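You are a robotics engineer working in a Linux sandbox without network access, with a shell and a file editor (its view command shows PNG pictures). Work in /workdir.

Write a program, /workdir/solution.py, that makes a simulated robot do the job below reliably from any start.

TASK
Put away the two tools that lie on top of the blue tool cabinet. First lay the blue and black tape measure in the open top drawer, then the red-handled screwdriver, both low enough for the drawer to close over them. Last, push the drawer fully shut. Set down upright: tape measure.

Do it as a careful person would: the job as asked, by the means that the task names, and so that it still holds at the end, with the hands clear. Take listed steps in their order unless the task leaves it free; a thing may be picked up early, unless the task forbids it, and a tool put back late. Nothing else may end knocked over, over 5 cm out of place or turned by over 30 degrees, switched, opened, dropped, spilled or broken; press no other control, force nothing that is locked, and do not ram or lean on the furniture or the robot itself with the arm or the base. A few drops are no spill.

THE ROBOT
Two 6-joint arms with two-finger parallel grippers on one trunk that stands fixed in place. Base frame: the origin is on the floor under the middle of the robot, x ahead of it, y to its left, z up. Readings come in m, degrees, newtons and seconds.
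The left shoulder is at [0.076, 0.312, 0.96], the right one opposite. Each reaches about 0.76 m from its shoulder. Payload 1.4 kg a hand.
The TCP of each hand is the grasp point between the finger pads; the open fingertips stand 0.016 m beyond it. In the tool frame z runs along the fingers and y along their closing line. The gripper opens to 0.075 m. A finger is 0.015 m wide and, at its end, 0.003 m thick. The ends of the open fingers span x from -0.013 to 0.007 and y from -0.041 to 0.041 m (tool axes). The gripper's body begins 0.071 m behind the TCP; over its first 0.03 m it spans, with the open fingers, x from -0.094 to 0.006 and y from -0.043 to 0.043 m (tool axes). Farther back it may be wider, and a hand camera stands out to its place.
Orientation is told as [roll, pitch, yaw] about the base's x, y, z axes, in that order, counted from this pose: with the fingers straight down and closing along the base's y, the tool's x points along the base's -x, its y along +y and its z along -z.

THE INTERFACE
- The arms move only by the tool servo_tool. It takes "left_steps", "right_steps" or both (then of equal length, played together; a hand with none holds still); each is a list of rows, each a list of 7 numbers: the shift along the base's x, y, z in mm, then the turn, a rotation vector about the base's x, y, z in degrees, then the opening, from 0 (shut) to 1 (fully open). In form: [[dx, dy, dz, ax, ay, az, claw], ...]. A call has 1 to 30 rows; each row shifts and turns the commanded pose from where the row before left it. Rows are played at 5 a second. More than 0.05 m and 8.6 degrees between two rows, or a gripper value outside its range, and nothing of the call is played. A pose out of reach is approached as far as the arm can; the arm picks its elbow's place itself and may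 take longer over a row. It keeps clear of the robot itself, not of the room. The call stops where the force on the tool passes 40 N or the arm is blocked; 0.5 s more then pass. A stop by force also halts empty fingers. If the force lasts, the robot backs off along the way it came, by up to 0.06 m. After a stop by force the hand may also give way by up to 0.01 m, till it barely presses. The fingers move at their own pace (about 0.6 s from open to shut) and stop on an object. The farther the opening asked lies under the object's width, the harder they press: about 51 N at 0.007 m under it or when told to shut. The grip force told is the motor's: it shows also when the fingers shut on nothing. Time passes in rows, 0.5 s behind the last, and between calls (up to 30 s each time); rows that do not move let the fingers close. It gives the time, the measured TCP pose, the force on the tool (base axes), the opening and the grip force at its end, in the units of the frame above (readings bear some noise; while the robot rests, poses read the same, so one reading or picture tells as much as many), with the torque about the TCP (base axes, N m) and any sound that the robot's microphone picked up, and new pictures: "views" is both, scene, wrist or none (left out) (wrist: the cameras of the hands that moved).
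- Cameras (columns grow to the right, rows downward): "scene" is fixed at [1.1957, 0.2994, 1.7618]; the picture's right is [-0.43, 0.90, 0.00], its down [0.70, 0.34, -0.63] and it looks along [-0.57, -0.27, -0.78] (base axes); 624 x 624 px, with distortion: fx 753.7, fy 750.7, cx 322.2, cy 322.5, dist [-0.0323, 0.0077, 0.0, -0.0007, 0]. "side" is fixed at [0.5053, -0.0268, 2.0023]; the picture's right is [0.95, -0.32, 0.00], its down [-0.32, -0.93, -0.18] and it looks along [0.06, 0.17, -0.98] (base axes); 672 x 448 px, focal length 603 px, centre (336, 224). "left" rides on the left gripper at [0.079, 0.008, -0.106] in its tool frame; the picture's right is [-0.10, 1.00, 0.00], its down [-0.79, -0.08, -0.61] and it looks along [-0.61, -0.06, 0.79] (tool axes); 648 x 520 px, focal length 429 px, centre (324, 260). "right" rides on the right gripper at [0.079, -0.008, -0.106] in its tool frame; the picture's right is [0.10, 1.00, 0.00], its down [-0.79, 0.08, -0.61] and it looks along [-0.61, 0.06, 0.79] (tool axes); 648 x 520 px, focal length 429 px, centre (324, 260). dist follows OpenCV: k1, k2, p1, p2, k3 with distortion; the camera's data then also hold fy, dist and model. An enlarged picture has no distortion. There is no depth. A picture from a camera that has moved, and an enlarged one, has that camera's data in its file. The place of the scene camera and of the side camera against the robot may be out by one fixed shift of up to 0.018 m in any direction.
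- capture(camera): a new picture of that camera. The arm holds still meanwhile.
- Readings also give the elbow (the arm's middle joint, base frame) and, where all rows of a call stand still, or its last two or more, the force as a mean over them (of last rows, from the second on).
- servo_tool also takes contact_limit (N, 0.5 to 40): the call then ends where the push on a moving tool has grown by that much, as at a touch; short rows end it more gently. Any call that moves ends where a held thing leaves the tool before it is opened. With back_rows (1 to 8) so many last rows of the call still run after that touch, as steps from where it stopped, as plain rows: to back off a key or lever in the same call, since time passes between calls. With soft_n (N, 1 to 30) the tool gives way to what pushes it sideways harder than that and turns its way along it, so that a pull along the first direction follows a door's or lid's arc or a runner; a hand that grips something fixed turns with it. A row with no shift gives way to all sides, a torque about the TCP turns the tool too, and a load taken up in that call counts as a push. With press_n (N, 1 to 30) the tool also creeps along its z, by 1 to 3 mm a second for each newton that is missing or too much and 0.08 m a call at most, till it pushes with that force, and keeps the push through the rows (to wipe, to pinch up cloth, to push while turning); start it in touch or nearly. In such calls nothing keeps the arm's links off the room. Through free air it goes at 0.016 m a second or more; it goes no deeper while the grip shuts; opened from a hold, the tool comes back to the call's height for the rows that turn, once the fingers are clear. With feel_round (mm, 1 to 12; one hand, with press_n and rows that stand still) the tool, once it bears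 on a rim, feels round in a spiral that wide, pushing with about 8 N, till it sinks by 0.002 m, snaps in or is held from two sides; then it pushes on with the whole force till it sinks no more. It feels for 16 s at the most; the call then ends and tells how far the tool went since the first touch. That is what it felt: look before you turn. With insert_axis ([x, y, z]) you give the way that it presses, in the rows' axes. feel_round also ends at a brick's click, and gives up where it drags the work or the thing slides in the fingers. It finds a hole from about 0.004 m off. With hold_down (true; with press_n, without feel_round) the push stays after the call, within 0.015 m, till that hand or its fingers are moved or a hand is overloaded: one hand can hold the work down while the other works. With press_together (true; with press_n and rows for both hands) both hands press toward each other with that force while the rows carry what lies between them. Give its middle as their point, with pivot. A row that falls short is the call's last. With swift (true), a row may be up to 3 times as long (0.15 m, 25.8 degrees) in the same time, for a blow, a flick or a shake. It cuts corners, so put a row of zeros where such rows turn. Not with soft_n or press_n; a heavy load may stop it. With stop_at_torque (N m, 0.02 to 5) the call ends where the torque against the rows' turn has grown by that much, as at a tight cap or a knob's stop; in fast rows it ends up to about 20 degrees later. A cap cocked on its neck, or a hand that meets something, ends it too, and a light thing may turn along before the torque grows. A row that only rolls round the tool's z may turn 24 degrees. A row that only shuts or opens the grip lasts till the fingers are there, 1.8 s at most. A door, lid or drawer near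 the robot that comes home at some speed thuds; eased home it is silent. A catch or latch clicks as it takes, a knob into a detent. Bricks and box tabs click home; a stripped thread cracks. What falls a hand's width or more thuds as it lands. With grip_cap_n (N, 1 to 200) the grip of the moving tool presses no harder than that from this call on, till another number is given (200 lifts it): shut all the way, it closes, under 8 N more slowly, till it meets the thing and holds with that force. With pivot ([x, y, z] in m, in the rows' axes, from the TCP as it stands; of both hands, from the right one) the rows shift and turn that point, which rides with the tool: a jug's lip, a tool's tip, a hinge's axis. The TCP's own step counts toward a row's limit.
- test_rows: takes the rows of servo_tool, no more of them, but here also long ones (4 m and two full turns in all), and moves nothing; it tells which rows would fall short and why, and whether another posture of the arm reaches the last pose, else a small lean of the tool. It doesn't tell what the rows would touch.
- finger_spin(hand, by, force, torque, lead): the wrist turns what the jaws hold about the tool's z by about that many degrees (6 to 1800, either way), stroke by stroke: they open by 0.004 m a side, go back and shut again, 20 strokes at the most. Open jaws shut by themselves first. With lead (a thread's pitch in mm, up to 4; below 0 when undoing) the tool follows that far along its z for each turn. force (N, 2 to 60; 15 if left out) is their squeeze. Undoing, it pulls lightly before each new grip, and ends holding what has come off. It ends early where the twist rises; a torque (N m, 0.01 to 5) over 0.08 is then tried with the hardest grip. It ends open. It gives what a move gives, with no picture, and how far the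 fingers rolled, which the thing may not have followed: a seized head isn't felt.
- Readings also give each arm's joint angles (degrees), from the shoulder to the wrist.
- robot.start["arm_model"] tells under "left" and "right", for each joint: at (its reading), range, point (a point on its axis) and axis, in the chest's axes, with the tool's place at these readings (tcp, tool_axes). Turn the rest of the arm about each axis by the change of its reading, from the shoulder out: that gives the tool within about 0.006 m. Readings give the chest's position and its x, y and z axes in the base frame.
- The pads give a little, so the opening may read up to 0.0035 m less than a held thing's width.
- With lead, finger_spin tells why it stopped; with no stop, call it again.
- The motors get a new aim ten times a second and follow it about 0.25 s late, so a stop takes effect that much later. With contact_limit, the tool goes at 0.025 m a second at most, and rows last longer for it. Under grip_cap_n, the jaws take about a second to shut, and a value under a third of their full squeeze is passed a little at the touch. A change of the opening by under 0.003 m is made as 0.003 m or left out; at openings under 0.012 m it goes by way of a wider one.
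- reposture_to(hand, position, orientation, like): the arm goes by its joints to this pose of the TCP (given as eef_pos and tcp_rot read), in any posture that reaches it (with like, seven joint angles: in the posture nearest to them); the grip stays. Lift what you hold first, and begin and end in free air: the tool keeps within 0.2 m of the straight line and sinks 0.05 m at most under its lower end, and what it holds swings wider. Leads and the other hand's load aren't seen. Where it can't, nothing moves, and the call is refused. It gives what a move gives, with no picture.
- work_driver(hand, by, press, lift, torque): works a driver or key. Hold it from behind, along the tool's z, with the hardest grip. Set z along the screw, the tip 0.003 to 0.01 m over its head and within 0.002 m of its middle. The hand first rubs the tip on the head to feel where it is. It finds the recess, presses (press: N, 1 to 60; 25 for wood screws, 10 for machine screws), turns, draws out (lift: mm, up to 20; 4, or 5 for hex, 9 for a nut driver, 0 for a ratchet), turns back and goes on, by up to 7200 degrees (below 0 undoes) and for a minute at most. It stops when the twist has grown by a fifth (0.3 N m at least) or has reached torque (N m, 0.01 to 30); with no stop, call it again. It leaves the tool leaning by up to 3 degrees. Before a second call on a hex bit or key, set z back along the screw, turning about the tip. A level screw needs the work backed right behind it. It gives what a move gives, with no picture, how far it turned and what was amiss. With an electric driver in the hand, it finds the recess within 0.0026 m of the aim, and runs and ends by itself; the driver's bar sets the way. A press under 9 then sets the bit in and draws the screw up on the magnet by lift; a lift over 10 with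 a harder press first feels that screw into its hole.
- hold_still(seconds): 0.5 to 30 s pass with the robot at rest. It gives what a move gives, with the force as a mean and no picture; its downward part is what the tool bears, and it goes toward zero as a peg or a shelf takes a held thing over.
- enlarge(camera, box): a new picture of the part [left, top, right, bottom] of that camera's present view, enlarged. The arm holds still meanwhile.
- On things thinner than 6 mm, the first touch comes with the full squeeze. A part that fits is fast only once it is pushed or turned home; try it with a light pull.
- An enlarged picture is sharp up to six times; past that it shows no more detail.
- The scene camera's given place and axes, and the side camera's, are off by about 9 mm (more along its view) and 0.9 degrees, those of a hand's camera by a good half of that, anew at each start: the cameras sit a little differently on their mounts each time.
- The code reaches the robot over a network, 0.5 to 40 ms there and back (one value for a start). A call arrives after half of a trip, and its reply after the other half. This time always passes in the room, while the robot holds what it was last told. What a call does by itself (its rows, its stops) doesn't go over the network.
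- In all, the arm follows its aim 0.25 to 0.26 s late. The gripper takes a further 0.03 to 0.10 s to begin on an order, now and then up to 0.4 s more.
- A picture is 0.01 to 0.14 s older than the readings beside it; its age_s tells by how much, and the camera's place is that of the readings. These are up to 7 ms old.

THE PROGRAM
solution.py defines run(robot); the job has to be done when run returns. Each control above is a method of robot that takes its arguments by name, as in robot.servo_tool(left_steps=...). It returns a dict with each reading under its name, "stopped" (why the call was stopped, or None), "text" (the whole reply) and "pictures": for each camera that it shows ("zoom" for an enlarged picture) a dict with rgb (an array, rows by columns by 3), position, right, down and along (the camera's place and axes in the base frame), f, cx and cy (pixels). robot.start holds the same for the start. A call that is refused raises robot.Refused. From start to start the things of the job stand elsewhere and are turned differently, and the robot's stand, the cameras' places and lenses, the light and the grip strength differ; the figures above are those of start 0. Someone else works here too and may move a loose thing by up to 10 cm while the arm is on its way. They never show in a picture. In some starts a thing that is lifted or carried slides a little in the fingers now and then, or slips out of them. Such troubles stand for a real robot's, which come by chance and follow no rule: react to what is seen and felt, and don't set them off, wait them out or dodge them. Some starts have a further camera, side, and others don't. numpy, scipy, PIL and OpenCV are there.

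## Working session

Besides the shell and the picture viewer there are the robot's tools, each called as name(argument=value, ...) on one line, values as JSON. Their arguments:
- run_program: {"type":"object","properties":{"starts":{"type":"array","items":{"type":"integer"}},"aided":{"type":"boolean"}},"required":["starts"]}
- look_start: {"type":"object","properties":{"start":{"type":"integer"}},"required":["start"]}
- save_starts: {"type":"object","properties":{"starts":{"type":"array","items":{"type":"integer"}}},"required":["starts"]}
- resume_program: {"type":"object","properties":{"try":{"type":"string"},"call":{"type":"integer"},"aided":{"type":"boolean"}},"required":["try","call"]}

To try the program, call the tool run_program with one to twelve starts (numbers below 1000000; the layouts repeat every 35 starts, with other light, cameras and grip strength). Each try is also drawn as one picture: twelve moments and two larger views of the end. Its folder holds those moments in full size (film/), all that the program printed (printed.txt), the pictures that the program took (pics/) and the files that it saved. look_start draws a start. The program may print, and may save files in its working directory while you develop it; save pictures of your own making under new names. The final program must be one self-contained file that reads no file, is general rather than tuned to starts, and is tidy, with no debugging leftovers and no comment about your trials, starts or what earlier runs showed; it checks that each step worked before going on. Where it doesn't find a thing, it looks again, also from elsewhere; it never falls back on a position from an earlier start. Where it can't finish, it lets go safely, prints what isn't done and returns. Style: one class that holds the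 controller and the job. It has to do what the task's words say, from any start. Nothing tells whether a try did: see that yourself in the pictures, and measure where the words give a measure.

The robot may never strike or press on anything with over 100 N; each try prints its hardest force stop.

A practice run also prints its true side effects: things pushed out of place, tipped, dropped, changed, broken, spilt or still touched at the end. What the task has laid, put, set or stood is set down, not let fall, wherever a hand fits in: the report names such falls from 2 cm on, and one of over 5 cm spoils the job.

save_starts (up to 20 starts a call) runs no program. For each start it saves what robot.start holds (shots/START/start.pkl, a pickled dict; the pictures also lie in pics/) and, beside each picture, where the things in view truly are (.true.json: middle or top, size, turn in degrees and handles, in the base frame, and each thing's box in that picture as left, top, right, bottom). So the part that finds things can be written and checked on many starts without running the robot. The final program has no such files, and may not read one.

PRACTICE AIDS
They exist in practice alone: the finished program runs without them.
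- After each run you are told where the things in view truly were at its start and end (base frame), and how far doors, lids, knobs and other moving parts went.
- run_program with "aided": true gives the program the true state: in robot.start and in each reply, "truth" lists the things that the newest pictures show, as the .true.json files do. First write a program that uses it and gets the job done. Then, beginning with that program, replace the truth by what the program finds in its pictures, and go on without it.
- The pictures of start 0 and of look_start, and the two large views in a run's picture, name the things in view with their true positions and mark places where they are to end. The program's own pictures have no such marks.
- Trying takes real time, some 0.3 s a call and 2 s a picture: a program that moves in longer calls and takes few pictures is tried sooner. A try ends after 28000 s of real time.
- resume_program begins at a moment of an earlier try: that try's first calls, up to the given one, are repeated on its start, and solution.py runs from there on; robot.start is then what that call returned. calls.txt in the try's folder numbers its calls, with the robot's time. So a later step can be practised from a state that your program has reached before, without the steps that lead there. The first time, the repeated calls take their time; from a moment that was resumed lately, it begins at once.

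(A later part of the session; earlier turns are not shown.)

```bash
cd /workdir; cat parts/p6_job.py
```

```text
    # ------------------------------------------------------------ finding things

    def axis(self):
        return complex(*carry(self.base[self.hand], [YAW_AXIS[self.hand]])[0, :2])

    def spot(self, views, name):
        """Looks for the thing on the top and in the drawer, and notes its pose; tells whether it is seen."""
        views = [self.without(view, {TAPE, RULER, self.held} - {name}) for view in views]
        known = self.things.get(name)
        disturbed = self.borrowed if name == RULER else known is not None or name in self.fallen
        pose, score, possible = search(views, name, known, disturbed, self.opening, self.random)
        seen = score > max(LEAST[name][0], LEAST[name][1] * possible)
        LOG('spot', name, seen, round(score), round(score / (possible + 1), 2), pose is not None and np.r_[place_of(pose), attitude_of(name, pose)].round(3), TRUTH(self, name, pose))
        if seen and name == RULER:
            outward = np.r_[pose[:2, 3] - (self.axis().real, self.axis().imag), 0]
            before = self.fallen.get(RULER, known)
            pose = pose @ turn(Z, 180 * (pose[:3, 0] @ (outward if before is None else before[:3, 0]) < 0))
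        if seen:
            self.things[name] = pose
        return seen

    def inspect(self, views):
        """Finds how the held ruler sits in the fingers, in which it may slide and pivot."""
        views = [self.without(view, {TAPE}) for view in views]
        tool, scale = self.tool(), np.r_[np.radians((1, 6, 1)), 0.009, 0.002, 0.009]
        possible = evidence(views, RULER, (tool @ self.in_hand)[None])[1][0]

        def rate(steps):
            prior = np.log1p(steps ** 2).sum(1) + 0.3 * (steps[:, [0, 2, 4]] ** 2).sum(1)
            return evidence(views, RULER, tool @ nudge(steps * scale) @ self.in_hand)[0] - 0.012 * possible * prior

        starts = self.random.normal(size=(800, 6)) * (1, 2, 1, 1, 1, 1) * np.linspace(0, 1.5, 800)[:, None]
        best = climb(rate, starts, np.full(6, 0.4), self.random)
        LOG('inspect', round(possible), (rate(np.array([0 * best, best])) / (possible + 1)).round(2), (best * scale * np.repeat([57.3, 1000], 3)).round(1), TRUTH(self, RULER, tool @ nudge(best * scale) @ self.in_hand))
        if rate(best[None])[0] > max(LEAST[RULER][0], 0.15 * possible):
            self.in_hand = nudge(best * scale) @ self.in_hand

    def survey(self, *needed):
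        """Looks at where everything is; while a needed thing is not seen, looks again from elsewhere."""
        for attempt in range(6):
            views = self.look()
            self.check_grip()
            if self.held == RULER:
                self.inspect(views)
            seen = {name for name in (RULER, TAPE, SCREWDRIVER, PENCIL) if name != self.held and self.spot(views, name)}
            missing = [name for name in needed if name not in seen]
            if not missing:
                return
            self.look_elsewhere(missing[0] if attempt < 2 else None)
        raise Setback(f'the {missing[0]} is nowhere to be seen')

    def look_elsewhere(self, name):
        """Moves the hand's camera to a new view of where the thing was last seen, or else of the top or the drawer."""
        pose = self.things.get(name, self.fallen.get(name))
        if pose is not None:
            points = carry(pose, BODY[name][:, :3])
        else:
            level = self.random.choice((TOP, FLOOR))
            points = np.c_[self.random.uniform(*surface_bounds(level, self.opening), (40, 2)), np.full(40, level)]
        joints, cameras, seen = self.vantages(points)
        height = np.clip(cameras[:, 2, 3] - points[0, 2], 0, 0.2)
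        novelty = np.minimum(np.abs(joints - self.joints()).max(1), 25)
        self.travel(joints[(seen.mean(1) * height * novelty * self.random.uniform(0.8, 1, len(joints))).argmax()])

    # ------------------------------------------------------------ planning

    def staying(self, starts):
        """A bonus, up to one, for plans that start where the hand already is."""
        return np.clip(1.5 - apart(starts, self.tool()) / 0.04, 0, 1)

    def grasps(self, name):
        """The grips that the arm can take on the thing: their ways in, the thing's poses in the tool, and ratings."""
        pose, (before, after, cost) = self.things[name], grips(name)
        tools, obstacles = pose @ before, self.obstacles([name])
        if name == RULER:
            paths = raised(tools, (0.08, 0, 0.04, max(TOP + 0.05 - pose[2, 3], 0.06)))
            x, y, z = carry(tools, [FINGERTIP])[:, 0].T
            cost = np.where(z > np.where((np.abs(x) < HALF_WIDTH) & (y > 0), TOP, FLOOR) - 0.005, cost, np.inf)
        else:
            paths = np.concatenate([backed(tools, (APPROACH, 0, APPROACH / 2)), raised(tools, [0.03])], 1)
            obstacles.append((pose, BOXES[name]))
        rating = self.merit(paths, obstacles, SPAN[name], NO_LOAD) - cost
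        possible = np.isfinite(rating)
        return paths[possible, :2], inverse(after[possible]), rating[possible]

    def berths(self, name, in_hand):
        """The poses in the drawer at which the arm can set the thing down, best first, and their ratings.

        The tape measure needs bare floor to stand on; the screwdriver may lie across the ruler if it must."""
        bounds = surface_bounds(FLOOR, self.opening) - [(0, 0), (0, 0.008)]
        places = grid(*(np.arange(low + 0.03, high - 0.03, 0.015) for low, high in bounds.T), np.arange(0, 360, 10))
        poses = flat(np.transpose(places), FLOOR + HALF[name][2])
        poses = poses[self.solve(raised(poses @ inverse(in_hand), (0, HOVER)))[1].min(1) > 3]
        spheres, ignored = moved_spheres(poses, BODY[name]), [name] + [RULER] * (name == SCREWDRIVER)
        room = {other: gaps(spheres, [(pose, BOXES[other])]).min(-1) for other, pose in self.things.items()}
        free = np.min([room_within(spheres, bounds)] + [room[other] for other in room if other not in ignored], 0)
        chosen = np.flatnonzero(free > 0.011)
        chosen = chosen[::len(chosen) // 1500 + 1]
        tools, load = poses[chosen] @ inverse(in_hand), moved_spheres(in_hand, BODY[name])
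        rating = self.merit(raised(tools, np.linspace(0, HOVER, 4)), self.obstacles(ignored), RELEASE, load)
        if RULER in room:
            rating += 200 * np.clip(room[RULER][chosen], 0, 0.004)
        order = np.argsort(-rating)[:np.isfinite(rating).sum()]
        return poses[chosen[order]], rating[order]

    def room_left(self, poses):
        """For each berth of the tape measure, how well the arm can then take the ruler and lay down the screwdriver."""
        later = []
        if RULER in self.things:
            paths, in_hand, rating = self.grasps(RULER)
            later.append((RULER, paths[:, 1], in_hand, rating))
        for end in (0, 180):
            in_hand = inverse(shift(-0.046, 0, 0) @ leaning(end, 45))
            berths, rating = (values[:300:4] for values in self.berths(SCREWDRIVER, in_hand))
            later.append((SCREWDRIVER, berths @ inverse(in_hand), in_hand, rating))
        total = np.zeros(len(poses))
        for name, tools, in_hand, rating in later:
            parts = arm_parts(self.hand, self.solve(tools)[0], RELEASE, self.base[self.hand])
            spheres = np.concatenate(parts[:5] + [moved_spheres(tools @ in_hand, BODY[name])], -2)
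            room = np.array([gaps(spheres, [(pose, BOXES[TAPE])]).min(-1) for pose in poses])
            total += (rating + 80 * np.minimum(room, 0.03) - 4 * (room < 0.012)).max(1, initial=-1)
        return total

    def placing(self, poses, in_hand):
        """Tool poses that put what is held at these poses, or just above them where the fingertips would lie lower."""
        tools = poses @ inverse(in_hand)
        level = poses[..., 2, 3] - np.abs(poses[..., 2, :3]) @ HALF[self.held]
        tools[..., 2, 3] = np.maximum(tools[..., 2, 3], level + fingertip_drop(tools, self.gap()))
        return tools

    def plan_grasp(self, name):
        paths, in_hand, rating = self.grasps(name)
        if not len(paths):
            raise Setback(f'the {name} cannot be grasped where it lies')
        best = (rating + 0.6 * self.staying(paths[:, 0])).argmax()
        return paths[best, 0], paths[best, 1], in_hand[best]

    def plan_berth(self):
        """Plans to set what is held down in the drawer; the screwdriver may pivot in the fingers as it lands."""
        best, plan = -np.inf, None
        for pivot in [0] if self.held == TAPE else [0, -10, 10, -20, 20]:
            in_hand = turn(Y, pivot) @ self.in_hand
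            poses, rating = self.berths(self.held, in_hand)
            if len(poses):
                starts = shift(0, 0, HOVER) @ poses @ inverse(in_hand)
                rating += 0.6 * self.staying(starts)
                rating += self.room_left(poses) if self.held == TAPE else -abs(pivot) / 10
                if rating.max() > best:
                    best, pose = rating.max(), poses[rating.argmax()]
                    plan = starts[rating.argmax()], self.placing(pose, in_hand), pose
        if plan is None:
            raise Setback(f'there is no room for the {self.held} in the drawer')
        LOG('berth', round(best, 2), place_of(plan[2]).round(3), 'pivot', np.degrees(np.linalg.norm(difference(plan[1] @ self.in_hand, plan[2])[:3])).round())
        return plan

    def plan_return(self):
        """Plans to lay what is held where it was taken from; the ruler, where it belongs."""
        home = self.ruler_home if self.held == RULER else self.taken_from
        x, y, heading = grid(*[np.linspace(-1, 1, 7)] * 3)
        poses = home @ flat(np.c_[0.021 * x, 0.021 * y, 9 * heading])
        paths = raised(self.placing(poses, self.in_hand), np.linspace(0, TOP + 0.055 - home[2, 3], 5))
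        load = moved_spheres(self.in_hand, BODY[self.held])
        rating = self.merit(paths, self.obstacles(), RELEASE, load) - 1.5 * (x ** 2 + y ** 2 + heading ** 2)
        if not np.isfinite(rating.max()):
            raise Setback(f'the {self.held} cannot be laid back')
        return *paths[rating.argmax(), [-1, 0]], poses[rating.argmax()]

    def plan_seat(self):
        """Plans to lay the ruler on the top with its near end out over the rim, where it can be taken deeper."""
        along, inward, slant, overhang = grid(np.arange(0.04, 0.97, 0.03), (0, 90, 180), np.arange(-50, 51, 10),
                                              (0.055, 0.075))
        x = np.where(inward == 90, 2 * along - 1, np.sign(inward - 90)) * HALF_WIDTH
        heading = np.radians(inward + slant)
        middle = x + 1j * (inward != 90) * along * DEPTH + (HALF[RULER][0] - overhang) * np.exp(1j * heading)
        poses = lying(RULER, np.c_[middle.real, middle.imag, inward + slant, np.tile(SEATED, (len(x), 1))])
        spheres, obstacles = moved_spheres(poses, BODY[RULER]), self.obstacles()
        room = gaps(spheres, [(pose, BOXES[name]) for name, pose in self.things.items()]).min(-1)
        far_half = room_within(spheres[:, BODY[RULER][:, 0] > 0], surface_bounds(TOP, 0))
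        paths = raised(self.placing(poses, self.in_hand), (0.07, 0.035, 0))
        rating = (self.merit(paths, obstacles, SPAN[RULER], NO_LOAD) + 0.6 * self.staying(paths[:, 0])
                  + self.merit(raised(poses @ grips(RULER)[0][0], (0, 0.08)), obstacles, SPAN[RULER], NO_LOAD)
                  + 30 * np.minimum(room, 0.05) - (slant / 45) ** 2 - 10 * overhang)
        rating[np.minimum(room, far_half) < 0.015] = -np.inf
        if not np.isfinite(rating.max()):
            raise Setback('there is no place to lay the ruler across the rim')
        return *paths[rating.argmax(), [0, -1]], poses[rating.argmax()]

    def goals(self, name):
        """Random places on the mat at which the thing would be easy to grasp."""
        spots = self.axis() + self.random.uniform(0.3, 0.7, 300000) * np.exp(2j * np.pi * self.random.random(300000))
        spots = spots[(np.abs(spots.real) < HALF_WIDTH - 0.04) & (np.abs(spots.imag - DEPTH / 2) < DEPTH / 2 - 0.04)]
        poses = flat(np.c_[spots.real, spots.imag, self.random.uniform(0, 360, len(spots))], TOP + HALF[name][2])
        poses = poses[room_within(moved_spheres(poses, BODY[name]), surface_bounds(TOP, 0)) > 0.035]
        tools, _, cost = grips(name)
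        poses = self.random.choice(poses, 40000)
        paths = backed(poses @ self.random.choice(tools[cost < 0.9], len(poses)), (0, APPROACH))
        near = np.flatnonzero(self.solve(paths)[1].min(1) > 6)
        centres, facings = on_mat(name, poses[near[:3000]])
        easy = self.merit(paths[near[:3000]], self.obstacles([name]), SPAN[name], NO_LOAD) > 2.2
        if not easy.any():
            raise Setback(f'there is no place from which the {name} could be grasped')
        return centres[easy][:800], facings[easy][:800]

    def plan_stroke(self, name, goals):
        """Plans the stroke of the ruler that brings the thing nearest to a grasp."""
        centre, facing = on_mat(name, self.things[name])
        axis, obstacles, above = self.axis(), self.obstacles([name]), shift(0, 0, 2 * HALF[name][2] + 0.015)
        target = [(self.things[name], BOXES[name])]
        others = [(pose, BOXES[other]) for other, pose in self.things.items()
                  if other != name and (other != SCREWDRIVER or self.raked[TAPE] < 3)]

        def tool_poses(numbers, steps):
            return strokes(name, centre, facing, axis, numbers, steps)[1] @ inverse(self.in_hand)

        def rate(numbers):
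            tools = tool_poses(numbers, 4)
            paths = np.concatenate([tools, above @ tools[:, [0, -1]]], 1)
            rating = 0.01 * (self.merit(paths, obstacles, self.gap(), NO_LOAD) + self.staying(paths[:, -2])
                             + np.minimum(numbers[:, 6], 12) / 6)
            fits = np.flatnonzero(np.isfinite(rating))
            ruler = moved_spheres(tools[fits] @ self.in_hand, BODY[RULER])
            room = np.minimum(self.clearance(self.solve(tools[fits, 0])[0], target, load=NO_LOAD),
                              gaps(ruler, others).min((1, 2), initial=1))
            rating[fits] -= stroke_cost(name, centre, facing, axis, numbers[fits], goals, others) + 9 * (room < 0.02)
            return rating

        starts = self.random.uniform(STROKE_LOW, STROKE_HIGH, (30000, len(STROKE_LOW)))
        starts = np.vstack([self.stroke, starts[self.solve(tool_poses(starts, 2))[1].min(1) > 3][:1500]])
        spread = (STROKE_HIGH - STROKE_LOW) * (0.04, 0.1, 0.15, 0.15, 0.15, 0.2, 0.2)
        self.stroke = np.clip(climb(rate, starts, spread, self.random), STROKE_LOW, STROKE_HIGH)
        if rate(self.stroke[None])[0] < -9:
            raise Setback(f'the ruler does not reach the {name}')
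        tools = tool_poses(self.stroke[None], int(self.stroke[3] / 0.005) + 2)[0]
        LOG('stroke', self.stroke.round(3), rate(self.stroke[None]).round(3), PREDICT(self, name))
        return above @ tools[0], tools

    def plan_drag(self):
        """Plans how one fingertip presses on the fallen ruler and draws it nearer."""
        spot, swing, tilt, roll, veer, length = grid(np.linspace(-0.11, 0.1, 8), (-15, 0, 15), np.arange(28, 69, 5),
                                                     (-90, 90), np.arange(-60, 61, 20), (0.03, 0.06, 0.1))
        points = carry(self.things[RULER], np.outer(spot, (1, 0, 0)))
        level = np.where(points[:, 2] > TOP, TOP, FLOOR)
        borne = supported(np.c_[points, level], self.opening) & (points[:, 2] < level + 0.025)
        outward = np.angle(points[:, 0] + 1j * points[:, 1] - self.axis(), deg=True)
        tools = shift(*points.T) @ leaning(outward + swing, tilt) @ turn(Z, roll)
        tools = tools @ shift(0.0035, np.sign(tools[:, 2, 1]) * (OPEN / 2 + 0.003), -FINGERTIP[Z])
        ways = -length[:, None] * np.exp(1j * np.radians(outward + veer))[:, None] * (0, 0, 1 / 3, 2 / 3, 1, 1)
        paths = (shift(ways.real, ways.imag, np.array((0.045, 0, 0, 0, 0, 0.045))) @ tools[:, None])[borne]
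        rating = 30 * length * np.cos(np.radians(veer)) - 8 * spot + self.random.uniform(0, 0.3, len(spot))
        rating = rating[borne] + self.merit(paths, self.obstacles([RULER]), OPEN) + self.staying(paths[:, 0])
        if not np.isfinite(rating.max(initial=-np.inf)):
            raise Setback('the ruler has fallen out of reach')
        LOG('drag', [round(float(v[borne][rating.argmax()]), 2) for v in (spot, swing, tilt, roll, veer, length)])
        return paths[rating.argmax()][[0, 1, -2]]

    def plan_push(self):
        """Plans how the shut fingers push the drawer's pull home: tool poses at its start and end, and a rating."""
        tilts = np.arange(0, 61, 10)
        x, swing, first_tilt, last_tilt = grid(np.arange(-0.26, 0.27, 0.04), np.arange(-60, 61, 15), tilts, tilts)
        rating, ends = -np.abs(first_tilt - last_tilt) / 60 - np.abs(x), []
        for opening, tilt in ((self.opening, first_tilt), (0, last_tilt)):
            heading = np.degrees(np.angle(x + 1j * (PULL_FRONT - opening) - self.axis())) + swing
            tool = leaning(heading, tilt)
            tool = shift(x, 0, PULL_HEIGHT - 0.017 + fingertip_drop(tool, 0)) @ tool
            ends.append(shift(0, PULL_FRONT - opening - finger_front(self.hand, tool), 0) @ tool)
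            rating += 0.7 * np.sin(np.radians(heading))
        steps = np.array([difference(last, first) for first, last in zip(*ends)])
        merits = []
        for share in np.linspace(0, 1, 4):
            tools = shift(0, -0.025, 0) @ nudge(share * steps * np.repeat((1, 0), 3))
            tools[:, :3, :3] = tools[:, :3, :3] @ ends[0][:, :3, :3]
            tools[:, :3, 3] += ends[0][:, :3, 3] + share * steps[:, 3:]
            paths = np.stack([tools, shift(0, 0.01, 0) @ tools], 1)
            merits.append(self.merit(paths, self.obstacles(self.things, (1 - share) * self.opening), 0))
        rating += np.min(merits, 0) - 9 * (self.solve(shift(0, 0.035, 0) @ ends[1])[1] < 2)
        return ends[0][rating.argmax()], ends[1][rating.argmax()], rating.max()

    # ------------------------------------------------------------ the steps

    def line_up(self, plan, *needed):
        """Goes to where the plan starts, then looks and plans anew, till it still starts there; gives its rest."""
        for attempt in range(5):
            start, *rest = plan()
            if attempt and apart(start, self.tool()) < 0.04:
                self.settle(start)
                return rest
            self.travel(start)
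            self.settle(start, tolerance=0.006)
            self.survey(*needed)
        raise Setback('things keep changing their places')

    def pick(self, name):
        self.set_fingers(SPAN[name])
        tool, in_hand = self.line_up(lambda: self.plan_grasp(name), name)
        start = self.tool()
        self.firm = name != RULER or bite(in_hand) > BITE / 2
        if not self.firm:
            self.settle(shift(0, 0, 0.018) @ tool, tolerance=0.002)
            tool, aimed = shift(0, 0, min(self.feel(tool, 0.018) + 0.004, 0)) @ tool, tool
            in_hand = inverse(tool) @ aimed @ in_hand
        else:
            self.settle(tool, 0.01, 0.002)
        self.set_fingers(0)
        if abs(self.gap() - 0.031) > 0.006:
            self.set_fingers(SPAN[name])
            self.glide(start)
            raise Setback(f'the fingers have missed the {name}')
        if name == RULER:
            self.note_ruler()
        self.held, self.in_hand, self.taken_from = name, in_hand, self.things.pop(name)
        self.fallen.pop(name, None)
        LOG('picked', name, TRUTH(self, name, self.tool() @ self.in_hand))
        self.glide(shift(0, 0, 0.03) @ tool, 0.008)
        if name == RULER:
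            start = shift(0, 0, max(TOP + 0.05 - self.taken_from[2, 3], 0.06)) @ tool
        self.settle(start, tolerance=0.008)

    def set_down(self, plan):
        """Carries what is held to the pose that the plan gives, and lets go of it once it bears on the surface."""
        tool, pose = self.line_up(plan)
        name, start = self.held, self.tool()
        self.settle(shift(0, 0, 0.048 if name == TAPE else 0.03) @ tool, 0.012, 0.002)
        if self.feel(tool, 0.03) > 0.042:
            self.glide(start)
            raise Setback(f'something is in the way of the {name}')
        self.glide(self.tool(), steer=False)
        self.held, self.things[name] = None, pose
        self.set_fingers(RELEASE)
        self.glide(shift(0, 0, 0.04) @ self.tool(), 0.008)
        self.glide(start)

    def rake(self, name):
        """Draws the thing nearer with one stroke of the ruler."""
        goals = self.goals(name)
        (tools,) = self.line_up(lambda: self.plan_stroke(name, goals), name)
        self.raked[name] += 1
        self.settle(shift(0, 0, 0.022) @ tools[0], 0.01, 0.002)
        self.glide(tools[0], 0.008, steer=False)
        LOG('at stroke', TRUTH(self, RULER, self.tool() @ self.in_hand))
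        STROKELOG(self, name, 0)
        self.play(self.solve(tools[1:])[0], steer=False)
        STROKELOG(self, name, 1)
        LOG('in stroke', TRUTH(self, RULER, self.tool() @ self.in_hand), 'lag', (1000 * difference(self.tool() @ self.in_hand @ shift(.156, 0, 0), tools[-1] @ self.in_hand @ shift(.156, 0, 0))[3:]).round())
        self.glide(tools[-5], 0.006, steer=False)
        self.glide(shift(0, 0, 2 * HALF[name][2] + 0.015) @ tools[-5])

    def drag_ruler(self):
        self.set_fingers(OPEN)
        first, last = self.line_up(self.plan_drag, RULER)
        self.settle(shift(0, 0, 0.018) @ first, 0.01, 0.002)
        self.glide(shift(0, 0, -0.008) @ first, 0.005, steer=False)
        self.glide(shift(0, 0, -0.008) @ last, 0.006, steer=False)
        self.glide(shift(0, 0, 0.045) @ last)

    def note_ruler(self):
        """Notes where the ruler belongs, as it may leave its place."""
        if RULER in self.things and not self.borrowed:
            self.ruler_home = self.ruler_home if self.is_home(self.things[RULER]) else self.things[RULER]
            self.borrowed = True

    def is_home(self, ruler):
        away = inverse(self.ruler_home) @ ruler
        return np.linalg.norm(away[:3, 3]) < 0.04 and away[0, 0] > np.cos(np.radians(20))

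    def fetch_ruler(self):
        """Takes the next step toward holding the ruler."""
        self.survey(RULER)
        if self.borrowed and not len(self.grasps(RULER)[0]):
            self.drag_ruler()
        else:
            self.pick(RULER)

    def regrip(self):
        self.set_down(self.plan_seat)
        self.fetch_ruler()

    def return_ruler(self):
        """Takes the next step toward having the ruler lie where it belongs."""
        if self.held:
            try:
                self.plan_return()
            except Setback:
                self.regrip()
            self.set_down(self.plan_return)
        self.survey(RULER)
        if RULER in self.fallen or not self.is_home(self.things[RULER]):
            self.fetch_ruler()
        else:
            self.borrowed = False

    def stow(self, name):
        """Takes the next step toward having the thing set down in the drawer; tells whether that is done."""
        if self.held == name:
            self.set_down(self.plan_berth)
            return False
        self.survey(name)
        if name == TAPE and self.things[TAPE][2, 2] < 0.9:
            raise Setback('the tape measure has toppled')
        on_top = self.things[name][2, 3] > TOP
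        low = carry(self.things[name], BODY[name][:, :3])[:, 2].max() < HEADROOM - 0.016
        ease = self.grasps(name)[2].max(initial=-np.inf)
        LOG('stow', name, on_top, low, round(ease, 2))
        if on_top and ease < (1.2 if self.held else 0) - 0.2 * max(self.raked[name] - 4, 0):
            if not self.held:
                self.fetch_ruler()
            elif not self.firm or apart(inverse(self.in_hand), grips(RULER)[0][0]) > 0.05:
                self.regrip()
            else:
                self.rake(name)
        elif self.borrowed and (self.held or name not in self.fallen or ease == -np.inf):
            self.return_ruler()
        elif low and (name not in self.fallen or ease == -np.inf and self.leeway == TIGHT):
            return True
        else:
            self.pick(name)
        return False

    def hand_over(self):
        """Takes the working hand away from the drawer, and makes the other one ready."""
        joints = self.postures(1000, 0.05)
        lane = [(np.eye(4), [[(-HALF_WIDTH, -0.6, 0), (HALF_WIDTH, 0.1, 2)]])]
        self.travel(joints[self.clearance(joints, lane).argmax()])
        self.hand = OTHER_HAND[self.hand]
        if self.hand not in self.calibrated:
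            self.calibrate()

    def shut_drawer(self):
        """Pushes the drawer shut; tells whether it is shut."""
        if self.plan_push()[2] < 1:
            self.hand_over()
        first, last, rating = self.plan_push()
        if rating < -3:
            raise Setback('the drawer cannot be reached')
        self.set_fingers(0)
        self.travel(shift(0, -0.03, 0) @ first)
        self.settle(shift(0, -0.02, 0) @ first)
        self.glide(shift(0, -0.03, 0) @ last, 0.008)
        short = self.feel(last, 0.035, SHUTTING, 0.012)
        LOG('pushed', round(short, 4))
        self.glide(shift(0, -0.05, 0) @ self.tool())
        self.rise()
        self.opening = max(short, 0)
        return -0.02 < short < 0.006

    def get_ready(self):
        """Finds the cabinet, frees the hands, and calibrates the one that is nearer to the top."""
        self.find_cabinet()
        distances = {}
        for self.hand in HANDS:
            distances[self.hand] = abs(self.axis() - 0.5j * DEPTH)
            if self.clearance(self.joints(), self.obstacles()[:2]) < 0.06:
                self.rise()
        self.hand = min(distances, key=distances.get)
        self.calibrate()
        return True

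    def let_go(self):
        """Lays down what is held, where it came from if possible, and lifts the hand clear."""
        for plan in (self.plan_return, self.plan_berth):
            with suppress(Setback):
                if self.held:
                    self.set_down(plan)
        with suppress(Setback):
            if self.held:
                self.feel(self.tool(), self.tool()[2, 3] - FLOOR + 0.01)
        self.held = None
        self.set_fingers(OPEN)
        with suppress(Setback):
            self.rise()

    def persist(self, step, *arguments):
        """Repeats the step till it tells that its work is done; after setbacks, plans may pass closer to things."""
        setbacks = []
        for _ in range(50):
            self.leeway = ROOMY if len(setbacks) < 3 else TIGHT
            try:
                if step(*arguments):
                    return
            except Setback as setback:
                setbacks.append(setback)
                LOG('SETBACK', setback)
                if len(setbacks) > 7:
                    raise
                print(f'Trying again, as {setback}.')
        raise Setback('it takes too many attempts')

    def work(self):
        to_do = {'put the tape measure away': (self.stow, TAPE), 'put the screwdriver away': (self.stow, SCREWDRIVER),
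                 'shut the drawer': (self.shut_drawer,)}
        try:
            self.persist(self.get_ready)
            for name in list(to_do):
                self.persist(*to_do[name])
                del to_do[name]
            print('Both tools are in the drawer, and it is shut.')
        except (Setback, self.robot.Refused) as reason:
            if self.calibrated:
                self.let_go()
            undone = list(to_do) + ['lay the ruler back'] * self.borrowed
            print(f"Stopped, as {reason}. Not done: {', '.join(undone)}.")
        for name in self.fallen:
            print(f'The {name} has fallen and could not be set down again.')


def run(robot):
    Job(robot).work()
```

```bash
cd /workdir; cat parts/p1_geometry.py; cat dev/fake.py; cat dev/t_arms.py; ls dev
```

```text
"""Put the tape measure and the screwdriver away in the tool cabinet, then shut its drawer.

Lengths are in metres and angles in degrees; poses are 4 x 4 matrices. Things, cameras and plans
live in the cabinet's frame: its origin is on the floor under the middle of the cabinet's front,
x runs along the front and y into the cabinet.

A thing that lies too far away to be grasped is first drawn nearer with the ruler from the drawer,
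and the ruler is laid back where it was.
"""
from contextlib import suppress

import cv2
import numpy as np
from scipy.optimize import least_squares
from scipy.sparse.csgraph import shortest_path
from scipy.spatial.transform import Rotation

# ---------------------------------------------------------------- poses

X, Y, Z = 0, 1, 2


def turn(axis, degrees):
    """Rotations about one axis, for any array of angles."""
    angle = np.radians(np.asarray(degrees, float))
    pose = np.tile(np.eye(4), angle.shape + (1, 1))
    i, j = (axis + 1) % 3, (axis + 2) % 3
    pose[..., i, i] = pose[..., j, j] = np.cos(angle)
    pose[..., j, i] = np.sin(angle)
    pose[..., i, j] = -np.sin(angle)
    return pose


def shift(x, y, z):
    """Translations, for any arrays of coordinates."""
    offset = np.stack(np.broadcast_arrays(x, y, z), -1)
    pose = np.tile(np.eye(4), offset.shape[:-1] + (1, 1))
    pose[..., :3, 3] = offset
    return pose


def nudge(step):
    """Poses from six numbers each: a rotation vector in radians, then a translation."""
    step = np.asarray(step, float)
    pose = shift(step[..., 3], step[..., 4], step[..., 5])
    rotation = Rotation.from_rotvec(step[..., :3].reshape(-1, 3)).as_matrix()
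    pose[..., :3, :3] = rotation.reshape(pose[..., :3, :3].shape)
    return pose


def difference(pose, start):
    """The rotation vector and the translation that lead from start to pose, in their parent's axes."""
    rotation = Rotation.from_matrix(pose[:3, :3] @ start[:3, :3].T).as_rotvec()
    return np.r_[rotation, pose[:3, 3] - start[:3, 3]]


def advance(start, step):
    """The inverse of difference: start, turned about its own origin and shifted."""
    pose = nudge(step)
    pose[..., :3, :3] = pose[..., :3, :3] @ start[:3, :3]
    pose[..., :3, 3] += start[:3, 3]
    return pose


def inverse(pose):
    return np.linalg.inv(pose)


def carry(pose, points):
    """The points (n, 3), taken along by each of the poses."""
    return np.asarray(points, float) @ np.swapaxes(pose[..., :3, :3], -1, -2) + pose[..., None, :3, 3]


def flat(place, height=0.0):
    """Poses from places (x, y, heading) on a level surface."""
    place = np.asarray(place, float)
    return shift(place[..., 0], place[..., 1], height) @ turn(Z, place[..., 2])


def place_of(pose):
    heading = np.degrees(np.arctan2(pose[..., 1, 0], pose[..., 0, 0]))
    return np.stack([pose[..., 0, 3], pose[..., 1, 3], heading], -1)


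def wrap(degrees, period=360):
    return (degrees + period / 2) % period - period / 2


def grid(*axes):
    """Every combination of the axes' values, as one flat array per axis."""
    return [values.ravel() for values in np.meshgrid(*axes, indexing='ij')]


def beads(start, end, count):
    """Spheres (x, y, z, radius) evenly spaced from one to another."""
    return np.linspace(start, end, count)


# ---------------------------------------------------------------- the arms

HANDS = ('left', 'right')
OTHER_HAND = {'left': 'right', 'right': 'left'}
MIRROR = {'left': -1, 'right': 1}
YAW_AXIS = {'left': np.array([0.06, 0.3, 0.96]), 'right': np.array([0.06, -0.3, 0.96])}
SHOULDER, UPPER_ARM, FOREARM, WRIST, CRANK = 0.02, 0.264, 0.2523, 0.074, 13.76
TOOL = np.array([0.044, 0.0, 0.1663])
JOINT_LOW = np.array([-140, -80, 2, -88, 10, -118.0])
JOINT_HIGH = np.array([140, 110, 160, 89, 170, 118.0])
FRICTION = np.array([0.22, 0.5, 0.47, 0.33, 0.27, 0.32])  # by how much each joint trails its command
DOWN = turn(Y, 180)
OPEN = 0.075
FINGERTIP = np.array([0.002, 0.0, 0.016])


def links(hand, joints):
    """The poses of the upper arm, forearm, wrist and tool in the base frame."""
    q, mirror = np.moveaxis(np.asarray(joints, float), -1, 0), MIRROR[hand]
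    upper = shift(*YAW_AXIS[hand]) @ turn(Z, mirror * q[0]) @ shift(SHOULDER, 0, 0) @ turn(Y, q[1])
    fore = upper @ shift(0, 0, UPPER_ARM) @ turn(Y, q[2] - CRANK)
    wrist = fore @ shift(0, 0, FOREARM) @ turn(Y, q[3] + CRANK) @ shift(0, 0, WRIST)
    tool = wrist @ turn(X, mirror * (q[4] - 90)) @ turn(Z, mirror * q[5]) @ shift(*TOOL)
    return upper, fore, wrist, tool


def joints_for(hand, tool, offset=0.0):
    """Joint angles for tool poses in the base frame, and their margin to the limits and to full stretch."""
    mirror = MIRROR[hand]
    wrist = carry(tool, [-TOOL])[..., 0, :] - YAW_AXIS[hand]
    azimuth = np.degrees(np.arctan2(wrist[..., 1], wrist[..., 0]))
    local = turn(Z, -azimuth) @ tool
    pitch = np.degrees(np.arctan2(local[..., 0, 2], local[..., 2, 2])) % 360
    local = turn(Y, -pitch) @ local
    yaw = np.degrees(np.arctan2(-local[..., 1, 2], local[..., 2, 2]))
    roll = np.degrees(np.arctan2(-local[..., 0, 1], local[..., 0, 0]))
    out = np.hypot(wrist[..., 0], wrist[..., 1]) - SHOULDER - WRIST * np.sin(np.radians(pitch))
    up = wrist[..., 2] - WRIST * np.cos(np.radians(pitch))
    cosine = (out ** 2 + up ** 2 - UPPER_ARM ** 2 - FOREARM ** 2) / (2 * UPPER_ARM * FOREARM)
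    bend = np.arccos(np.clip(cosine, -1, 1))
    lag = np.arctan2(FOREARM * np.sin(bend), UPPER_ARM + FOREARM * np.cos(bend))
    shoulder, elbow = np.degrees(np.arctan2(out, up) - lag), np.degrees(bend) + CRANK
    joints = np.stack([mirror * azimuth, shoulder, elbow, pitch - shoulder - elbow,
                       90 + mirror * yaw, mirror * roll], -1)
    stretch = np.where(cosine < 1, (np.degrees(bend) - 10) / 2, -5 - 100 * (cosine - 1))
    limits = np.minimum(joints - offset - JOINT_LOW, JOINT_HIGH - joints + offset).min(-1)
    return joints, np.minimum(limits, stretch)


def gripper_parts(hand, gap):
    """Spheres in the tool's frame: one finger, the other, the body, the motors and the camera."""
    finger = np.vstack([beads((0.001, 0.0015, 0.014, 0.002), (-0.002, 0.004, -0.012, 0.005), 4),
                        beads((-0.003, 0.007, -0.026, 0.007), (-0.008, 0.012, -0.058, 0.012), 3),
                        beads((-0.008, 0.0015, 0.014, 0.002), (-0.055, 0.008, -0.042, 0.008), 5),
                        beads((-0.04, 0.012, -0.058, 0.012), (-0.09, 0.008, -0.062, 0.012), 3)])
    finger[:, 1] += gap / 2
    body = np.vstack([beads((-0.008, y, -0.079, 0.015), (-0.08, y, -0.079, 0.015), 4) for y in (-0.029, 0, 0.029)])
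    motors = beads((-0.044, 0, -0.105, 0.031), (-0.044, 0, -0.165, 0.032), 3)
    side = -0.008 * MIRROR[hand]
    camera = np.vstack([beads((-0.005, 0, -0.121, 0.006), (0.065, side, -0.121, 0.006), 6),
                        [(0.0865, side, -0.119, 0.018)]])
    return [finger, finger * [1, -1, 1, 1], body, motors, camera]


TRUNK = np.array([[(-0.15, -0.40, 0.80), (0.135, 0.40, 0.89)], [(-0.12, -0.06, 0.80), (0.06, 0.06, 2.0)],
                  [(0.02, 0.26, 0.89), (0.10, 0.34, 0.98)], [(0.02, -0.34, 0.89), (0.10, -0.26, 0.98)]])
LINK_BOXES = [[[(-0.04, -0.04, 0), (0.04, 0.04, 0.3)]], [[(-0.085, -0.04, -0.04), (0.04, 0.04, 0.29)]],
              [[(-0.1, -0.04, -0.08), (0.04, 0.04, 0.04)]], [[(-0.105, -0.062, -0.19), (0.105, 0.062, 0.017)]]]
ARM_PARTS = [beads((0, 0, 0.14, 0.04), (0, 0, UPPER_ARM, 0.042), 3),
             beads((-0.05, 0, 0.05, 0.038), (0, 0, FOREARM, 0.038), 6),
             np.array([(-0.062, 0, 0, 0.039), (-0.02, 0, -0.04, 0.036)])]


def moved_spheres(pose, spheres):
    centres = carry(pose, spheres[:, :3])
    return np.concatenate([centres, np.broadcast_to(spheres[:, 3:], centres.shape[:-1] + (1,))], -1)


def arm_parts(hand, joints, gap, base):
    """The spheres of the gripper's and the arm's parts; base is the robot's pose in the wanted frame."""
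    *arm, tool = links(hand, joints)
    return ([moved_spheres(base @ tool, part) for part in gripper_parts(hand, gap)]
            + [moved_spheres(base @ link, part) for link, part in zip(arm, ARM_PARTS)])


def gaps(spheres, obstacles):
    """The distance from each sphere to the nearest obstacle, each a pose with its boxes (n, 2, 3)."""
    listed = spheres.reshape(-1, 4)
    nearest = np.full(len(listed), 9.0, np.float32)
    for pose, boxes in obstacles:
        centres = carry(inverse(pose), listed[:, :3]).T.astype(np.float32, order='C')
        for low, high in np.asarray(boxes, np.float32)[..., None]:
            beyond = np.maximum(low - centres, centres - high)
            outside = np.sqrt((np.maximum(beyond, 0) ** 2).sum(0))
            nearest = np.minimum(nearest, outside + np.minimum(beyond.max(0), 0))
    return (nearest - listed[:, 3]).reshape(spheres.shape[:-1])


# ---------------------------------------------------------------- the cabinet

TOP, RIM, FLOOR, HEADROOM = 0.96, 0.967, 0.852, 0.9285
HALF_WIDTH, DEPTH, RIM_WIDTH = 0.34, 0.46, 0.009
DRAWER_HALF_WIDTH, DRAWER_INSIDE, DRAWER_TRAVEL = 0.3, 0.018, 0.375
PULL_FRONT, PULL_HEIGHT = -0.037, 0.912
OTHER, BLUE, MIXED = 0, 1, 2


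def cabinet_boxes(opening):
    """The cabinet as boxes (n, 2, 3), with the drawer drawn out that far, and how each box looks."""
    a, t, d, s = HALF_WIDTH, RIM_WIDTH, DRAWER_HALF_WIDTH, opening
    below = TOP - 1e-4
    parts = [((-a, 0, 0.95), (a, t, RIM), BLUE),
             ((-a, DEPTH - t, 0.95), (a, DEPTH, RIM), BLUE),
             ((-a, 0, HEADROOM), (a, DEPTH, below), BLUE),
             ((-a, DEPTH - t, 0.2), (a, DEPTH, below), BLUE),
             ((t - a, t, 0.955), (a - t, DEPTH - t, TOP), OTHER),
             ((-0.3145, 0.0017 - s, 0.845), (0.3145, 0.016 - s, 0.925), BLUE),
             ((-0.292, PULL_FRONT - s, 0.902), (0.292, 0.0017 - s, 0.923), OTHER),
             ((-d, 0.016 - s, 0.846), (d, 0.422 - s, FLOOR), OTHER),
             ((-d, 0.0159 - s, 0.846), (d, DRAWER_INSIDE - s, 0.908), OTHER),
             ((-d, 0.03, 0.84), (d, DEPTH - t, HEADROOM), OTHER),
             ((-0.317, PULL_FRONT, 0.2), (0.317, 0.03, 0.84), MIXED)]
    for side in (-1, 1):
        parts += [((side * a, 0, 0.95), (side * (a - t), DEPTH, RIM), BLUE),
                  ((side * a, 0, 0.2), (side * 0.317, DEPTH, below), BLUE),
                  ((side * d, 0.016 - s, 0.846), (side * 0.303, 0.422 - s, 0.908), OTHER),
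                  ((side * 0.303, 0.016 - s, 0.846), (side * 0.316, 0.422 - s, 0.89), MIXED)]
    return np.sort([part[:2] for part in parts], axis=1), np.array([part[2] for part in parts])


def room_boxes(opening):
    """What the arms have to keep clear of: first the surfaces that things lie on, then the rest and the wall."""
    boxes, _ = cabinet_boxes(opening)
    body = [(-HALF_WIDTH, 0, 0), (HALF_WIDTH, DEPTH, TOP - 0.025)]
    wall = [(-2, DEPTH + 0.02, 0), (2, 1, 2)]
    return boxes[[2, 7]], np.vstack([boxes[[0, 1, 5, 6, 10, 11, 13, 14, 15, 17, 18]], [body, wall]])
exec(open('dev/data.py').read())
def LOG(*a): pass
def EXTRA(s): return ''
TN={TAPE:'tape measure',SCREWDRIVER:'cross screwdriver',RULER:'ruler',PENCIL:'pencil'}
class Fake:
    def __init__(s,start): s.start=start
def job(i):
    s,t,B=load(i); j=Job(Fake(s)); j.base={h:B for h in HANDS}; j.opening=.3
    j.hand=min(HANDS,key=lambda h:np.linalg.norm(carry(B,[YAW_AXIS[h]])[0,:2]-(0,.2)))
    j.things={n:thing_pose(t[TN[n]],B,TOP+HALF[n][2]) for n in (TAPE,SCREWDRIVER)}
    j.things[RULER]=flat([-.074,-.1197,16],FLOOR+.0015); j.things[PENCIL]=flat([-.152,-.2347,0],FLOOR+.004)
    if j.hand=='right': j.things[RULER]=j.things[RULER]@turn(Z,180)
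    return j
def TRUTH(*a): return ''
def PREDICT(*a): return ''
def LOGSTATE(*a): pass
def STROKELOG(*a): pass
def LOGLOOK(*a): pass
exec(open('dev/fake.py').read())
import sys
def attempt(f):
    try: return f()
    except Setback as e: return None
for i in map(int,sys.argv[1:]):
  for hand in HANDS:
    for lw in (ROOMY,TIGHT):
        j=job(i); j.hand=hand; j.leeway=lw; R=flat([-.074,-.124,16],FLOOR+.0015)
        j.things[RULER]=R@turn(Z,180*(R[:2,0]@(R[:2,3]-(j.axis().real,j.axis().imag))<0)); j.ruler_home=j.things[RULER]
        o={n[:4]:round(float(j.grasps(n)[2].max(initial=-9)),2) for n in (TAPE,SCREWDRIVER,RULER)}
        for n in (TAPE,SCREWDRIVER):
            g=attempt(lambda:j.goals(n)); o['goals '+n[:4]]=0 if g is None else len(g[0])
            o['berths '+n[:4]]=[len(j.berths(n,inverse(shift(-.046*(n!=TAPE),0,0)@leaning(0,t)))[0]) for t in (30,40,50)]
        o['push']=round(float(j.plan_push()[2]),1)
        j.things.pop(RULER); j.held=RULER; j.in_hand=inverse(grips(RULER)[0][1]); o['seat']=attempt(j.plan_seat) is not None
        print(i,hand,lw,o)
D.pkl
base.py
build.sh
calib.pkl
calib.py
calib2.py
calib3.py
data.py
e2.py
e3.py
e4.py
e5.py
e6.py
ed.py
fake.py
final.py
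fitdims.py
fitpush.py
fixedposes.pkl
lib.py
list.py
log.py
mont.py
rakeall.sh
reach.py
replay.py
sheet.py
show.py
t.py
t_arms.py
t_berth.py
t_berth2.py
t_cab.py
t_cover.py
t_cover2.py
t_ease.py
t_inspect.py
t_level.py
t_map.py
t_outl.py
t_plan.py
t_push.py
t_rad.py
t_rake.py
t_regress.py
t_regsum.py
t_ruler1.py
t_scale.py
t_seat.py
t_stands.py
t_strokes.py
t_things.py
t_view.py
tools.py
x_drag.py
x_drop.py
x_drop1.py
x_flip.py
x_noside.py
x_resume.py
```

```bash
cd /workdir; export OMP_NUM_THREADS=1 OPENBLAS_NUM_THREADS=1; cat dev/t_rake.py dev/rakeall.sh dev/data.py dev/ed.py dev/build.sh; time python3 dev/t_arms.py 30 34
```

```text
exec(open('dev/fake.py').read())
import time,sys
V='-v' in sys.argv; R='-r' in sys.argv
rng=np.random.default_rng(int(sys.argv[1]))
for i in [int(a) for a in sys.argv[1:] if a[0]!='-']:
    i0=i; j=job(8 if '-f' in sys.argv else i); ax=j.axis(); j.in_hand=inverse(grips(RULER)[0][0])
    if R:
        P={n:j.things[n][:2,3] for n in j.things}
        while 1:
            for n in (TAPE,SCREWDRIVER): j.things[n]=flat([*(P[n]+rng.uniform(-.06,.06,2)),rng.uniform(0,360)],TOP+HALF[n][2])
            sp=moved_spheres(j.things[SCREWDRIVER],BODY[SCREWDRIVER])
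            if room_within(np.vstack([sp,moved_spheres(j.things[TAPE],BODY[TAPE])]),surface_bounds(TOP,0))>.012 and gaps(sp,[(j.things[TAPE],BOXES[TAPE])]).min()>.04 and max(abs(complex(*j.things[n][:2,3])-ax) for n in (TAPE,SCREWDRIVER))<.96: break
    if '-f' in sys.argv:
        j.things[SCREWDRIVER]=flat([.205,.145,i0+np.degrees(np.angle(.2+.14j-ax))],TOP+HALF[SCREWDRIVER][2]); j.things[TAPE]=flat([-.2,-.1,0],FLOOR+.033)
    P0={n:j.things[n] for n in (TAPE,SCREWDRIVER)}
    del j.things[RULER]; j.held=RULER; j.state=dict(j.state); j.state[j.hand+'_finger_gap']=.033
    for name in (TAPE,SCREWDRIVER):
        line=[]; t0=time.time()
        for k in range(14):
            r=j.grasps(name)[2].max(initial=-9); c,f=on_mat(name,j.things[name])
            line.append('%.0f/%.0f'%(100*abs(c-ax),np.degrees(np.angle(f/(c-ax))))+V*('@(%.2f,%.2f)'%(c.real,c.imag)))
            if r>(0 if k==0 else 1.2)-.2*max(k-4,0): line.append('OK %.1f'%r); break
            try: G=j.goals(name); j.plan_stroke(name,G); n=j.stroke; j.raked[name]+=1
            except Setback as e: line.append("FAILED"); break
            st,_=strokes(name,c,f,ax,n[None],50); st=(st[0]+st[1]*rng.normal(-.004,.005),st[1],st[2]+rng.uniform(0,.005),st[3])
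            cs,fs=pushed(name,c+complex(*rng.normal(0,.003,2)),f*np.exp(1j*rng.normal(0,.04)),st,rng.uniform(.2,.55)); c,f=cs[0,-1],fs[0,-1]
            if V: line.append('[%d: %.0f o%.0f s%.0f L%.0f t%.0f sl%.0f]'%(len(G[0]),n[0],n[1]*100,n[2],n[3]*100,n[4],n[5]))
            m=c-f*FOOTPRINT[name][0]; j.things[name]=flat([m.real,m.imag,np.degrees(np.angle(f))],TOP+HALF[name][2])
        if 'OK' not in line[-1] or k>7: print('  from',[place_of(P0[n]).round(3).tolist() for n in P0])
        if k or 'FAIL' in line[-1]: print(i,name[:2],*line,'%.0fs'%((time.time()-t0)/max(k,1)),flush=True)
        del j.things[name]
cd /workdir; export OMP_NUM_THREADS=1 OPENBLAS_NUM_THREADS=1
(python3 dev/t_rake.py 0 1 2 3 4 5 6 7 8 9 10 "$@" > /tmp/a.txt 2>&1 & python3 dev/t_rake.py 11 12 13 14 15 16 17 18 19 "$@" > /tmp/b.txt 2>&1; wait); cat /tmp/a.txt /tmp/b.txt | cut -c1-200
exec(open('dev/lib.py').read())
FP=pickle.load(open('dev/fixedposes.pkl','rb'))
def thing_pose(t,B,z):
    c=carry(B,[t['centre']])[0]; return flat([c[0],c[1],t['yaw']+place_of(B)[2]],z)
def fixed_views(i):
    s,t,B=load(i); V=[]
    for n,p in zip(('scene','side'),FP[i]):
        v=view_of(s['pictures'][n]); v['pose']=p
        b=p@inverse(v['given'])
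        for h in HANDS: cover(v,arm_parts(h,np.delete(s[h+'_joint angles'],2),OPEN,b),.012)
        V.append(v)
    return V,t,B
def hand_views(st):
    r=[x for x in pickle.load(open('/tmp/runs.pkl','rb')) if x['st']==st][0]; o=pickle.load(open(f'runs/008_start{st}/o.pkl','rb')); V=[]
    for e,x in zip(o['out'],r['V']):
        v=view_of(e['pic']); v['hidden']=x['hidden']; v['pose']=x['pose']
        if register(v,lambda v:cabinet_outline(v,.3),(4,2),(.3,.002))>.75: V.append(v)
    return V
def sub(f,a,b):
    f={'1':'p1_geometry','2':'p2_vision','3':'p3_things','4':'p4_plans','5':'p5_job','6':'p6_job'}.get(str(f),f)
    f='/workdir/parts/%s.py'%f if f[0]=='p' else f
    s=open(f).read(); assert s.count(a)==1,(f,a,s.count(a)); open(f,'w').write(s.replace(a,b))
cd /workdir; cat parts/p*.py dev/log.py "$@" > solution.py; python3 -m py_compile solution.py && rm -rf __pycache__ && echo built
30 left 0.009 {'tape': 0.85, 'scre': -9.0, 'rule': -2.42, 'goals tape': 119, 'berths tape': [0, 0, 68], 'goals scre': 0, 'berths scre': [0, 0, 52], 'push': 2.4, 'seat': True}
30 left 0.004 {'tape': 0.85, 'scre': -9.0, 'rule': -2.42, 'goals tape': 119, 'berths tape': [0, 0, 78], 'goals scre': 0, 'berths scre': [0, 0, 120], 'push': 2.4, 'seat': True}
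30 right 0.009 {'tape': -9.0, 'scre': -9.0, 'rule': -0.74, 'goals tape': 6, 'berths tape': [164, 337, 515], 'goals scre': 0, 'berths scre': [217, 342, 34], 'push': 3.5, 'seat': True}
30 right 0.004 {'tape': -9.0, 'scre': -9.0, 'rule': -0.74, 'goals tape': 6, 'berths tape': [233, 400, 565], 'goals scre': 0, 'berths scre': [286, 410, 470], 'push': 3.5, 'seat': True}
34 left 0.009 {'tape': -9.0, 'scre': -9.0, 'rule': -9.0, 'goals tape': 0, 'berths tape': [405, 281, 355], 'goals scre': 0, 'berths scre': [172, 285, 13], 'push': 3.5, 'seat': True}
34 left 0.004 {'tape': -9.0, 'scre': -9.0, 'rule': -9.0, 'goals tape': 0, 'berths tape': [899, 364, 404], 'goals scre': 0, 'berths scre': [254, 337, 227], 'push': 3.5, 'seat': True}
34 right 0.009 {'tape': -9.0, 'scre': -9.0, 'rule': -9.0, 'goals tape': 305, 'berths tape': [0, 220, 217], 'goals scre': 158, 'berths scre': [0, 131, 70], 'push': 2.9, 'seat': True}
34 right 0.004 {'tape': -9.0, 'scre': -9.0, 'rule': -9.0, 'goals tape': 305, 'berths tape': [0, 287, 307], 'goals scre': 158, 'berths scre': [0, 174, 157], 'push': 2.9, 'seat': True}
real	0m8.560s
user	0m8.103s
sys	0m0.404s
```

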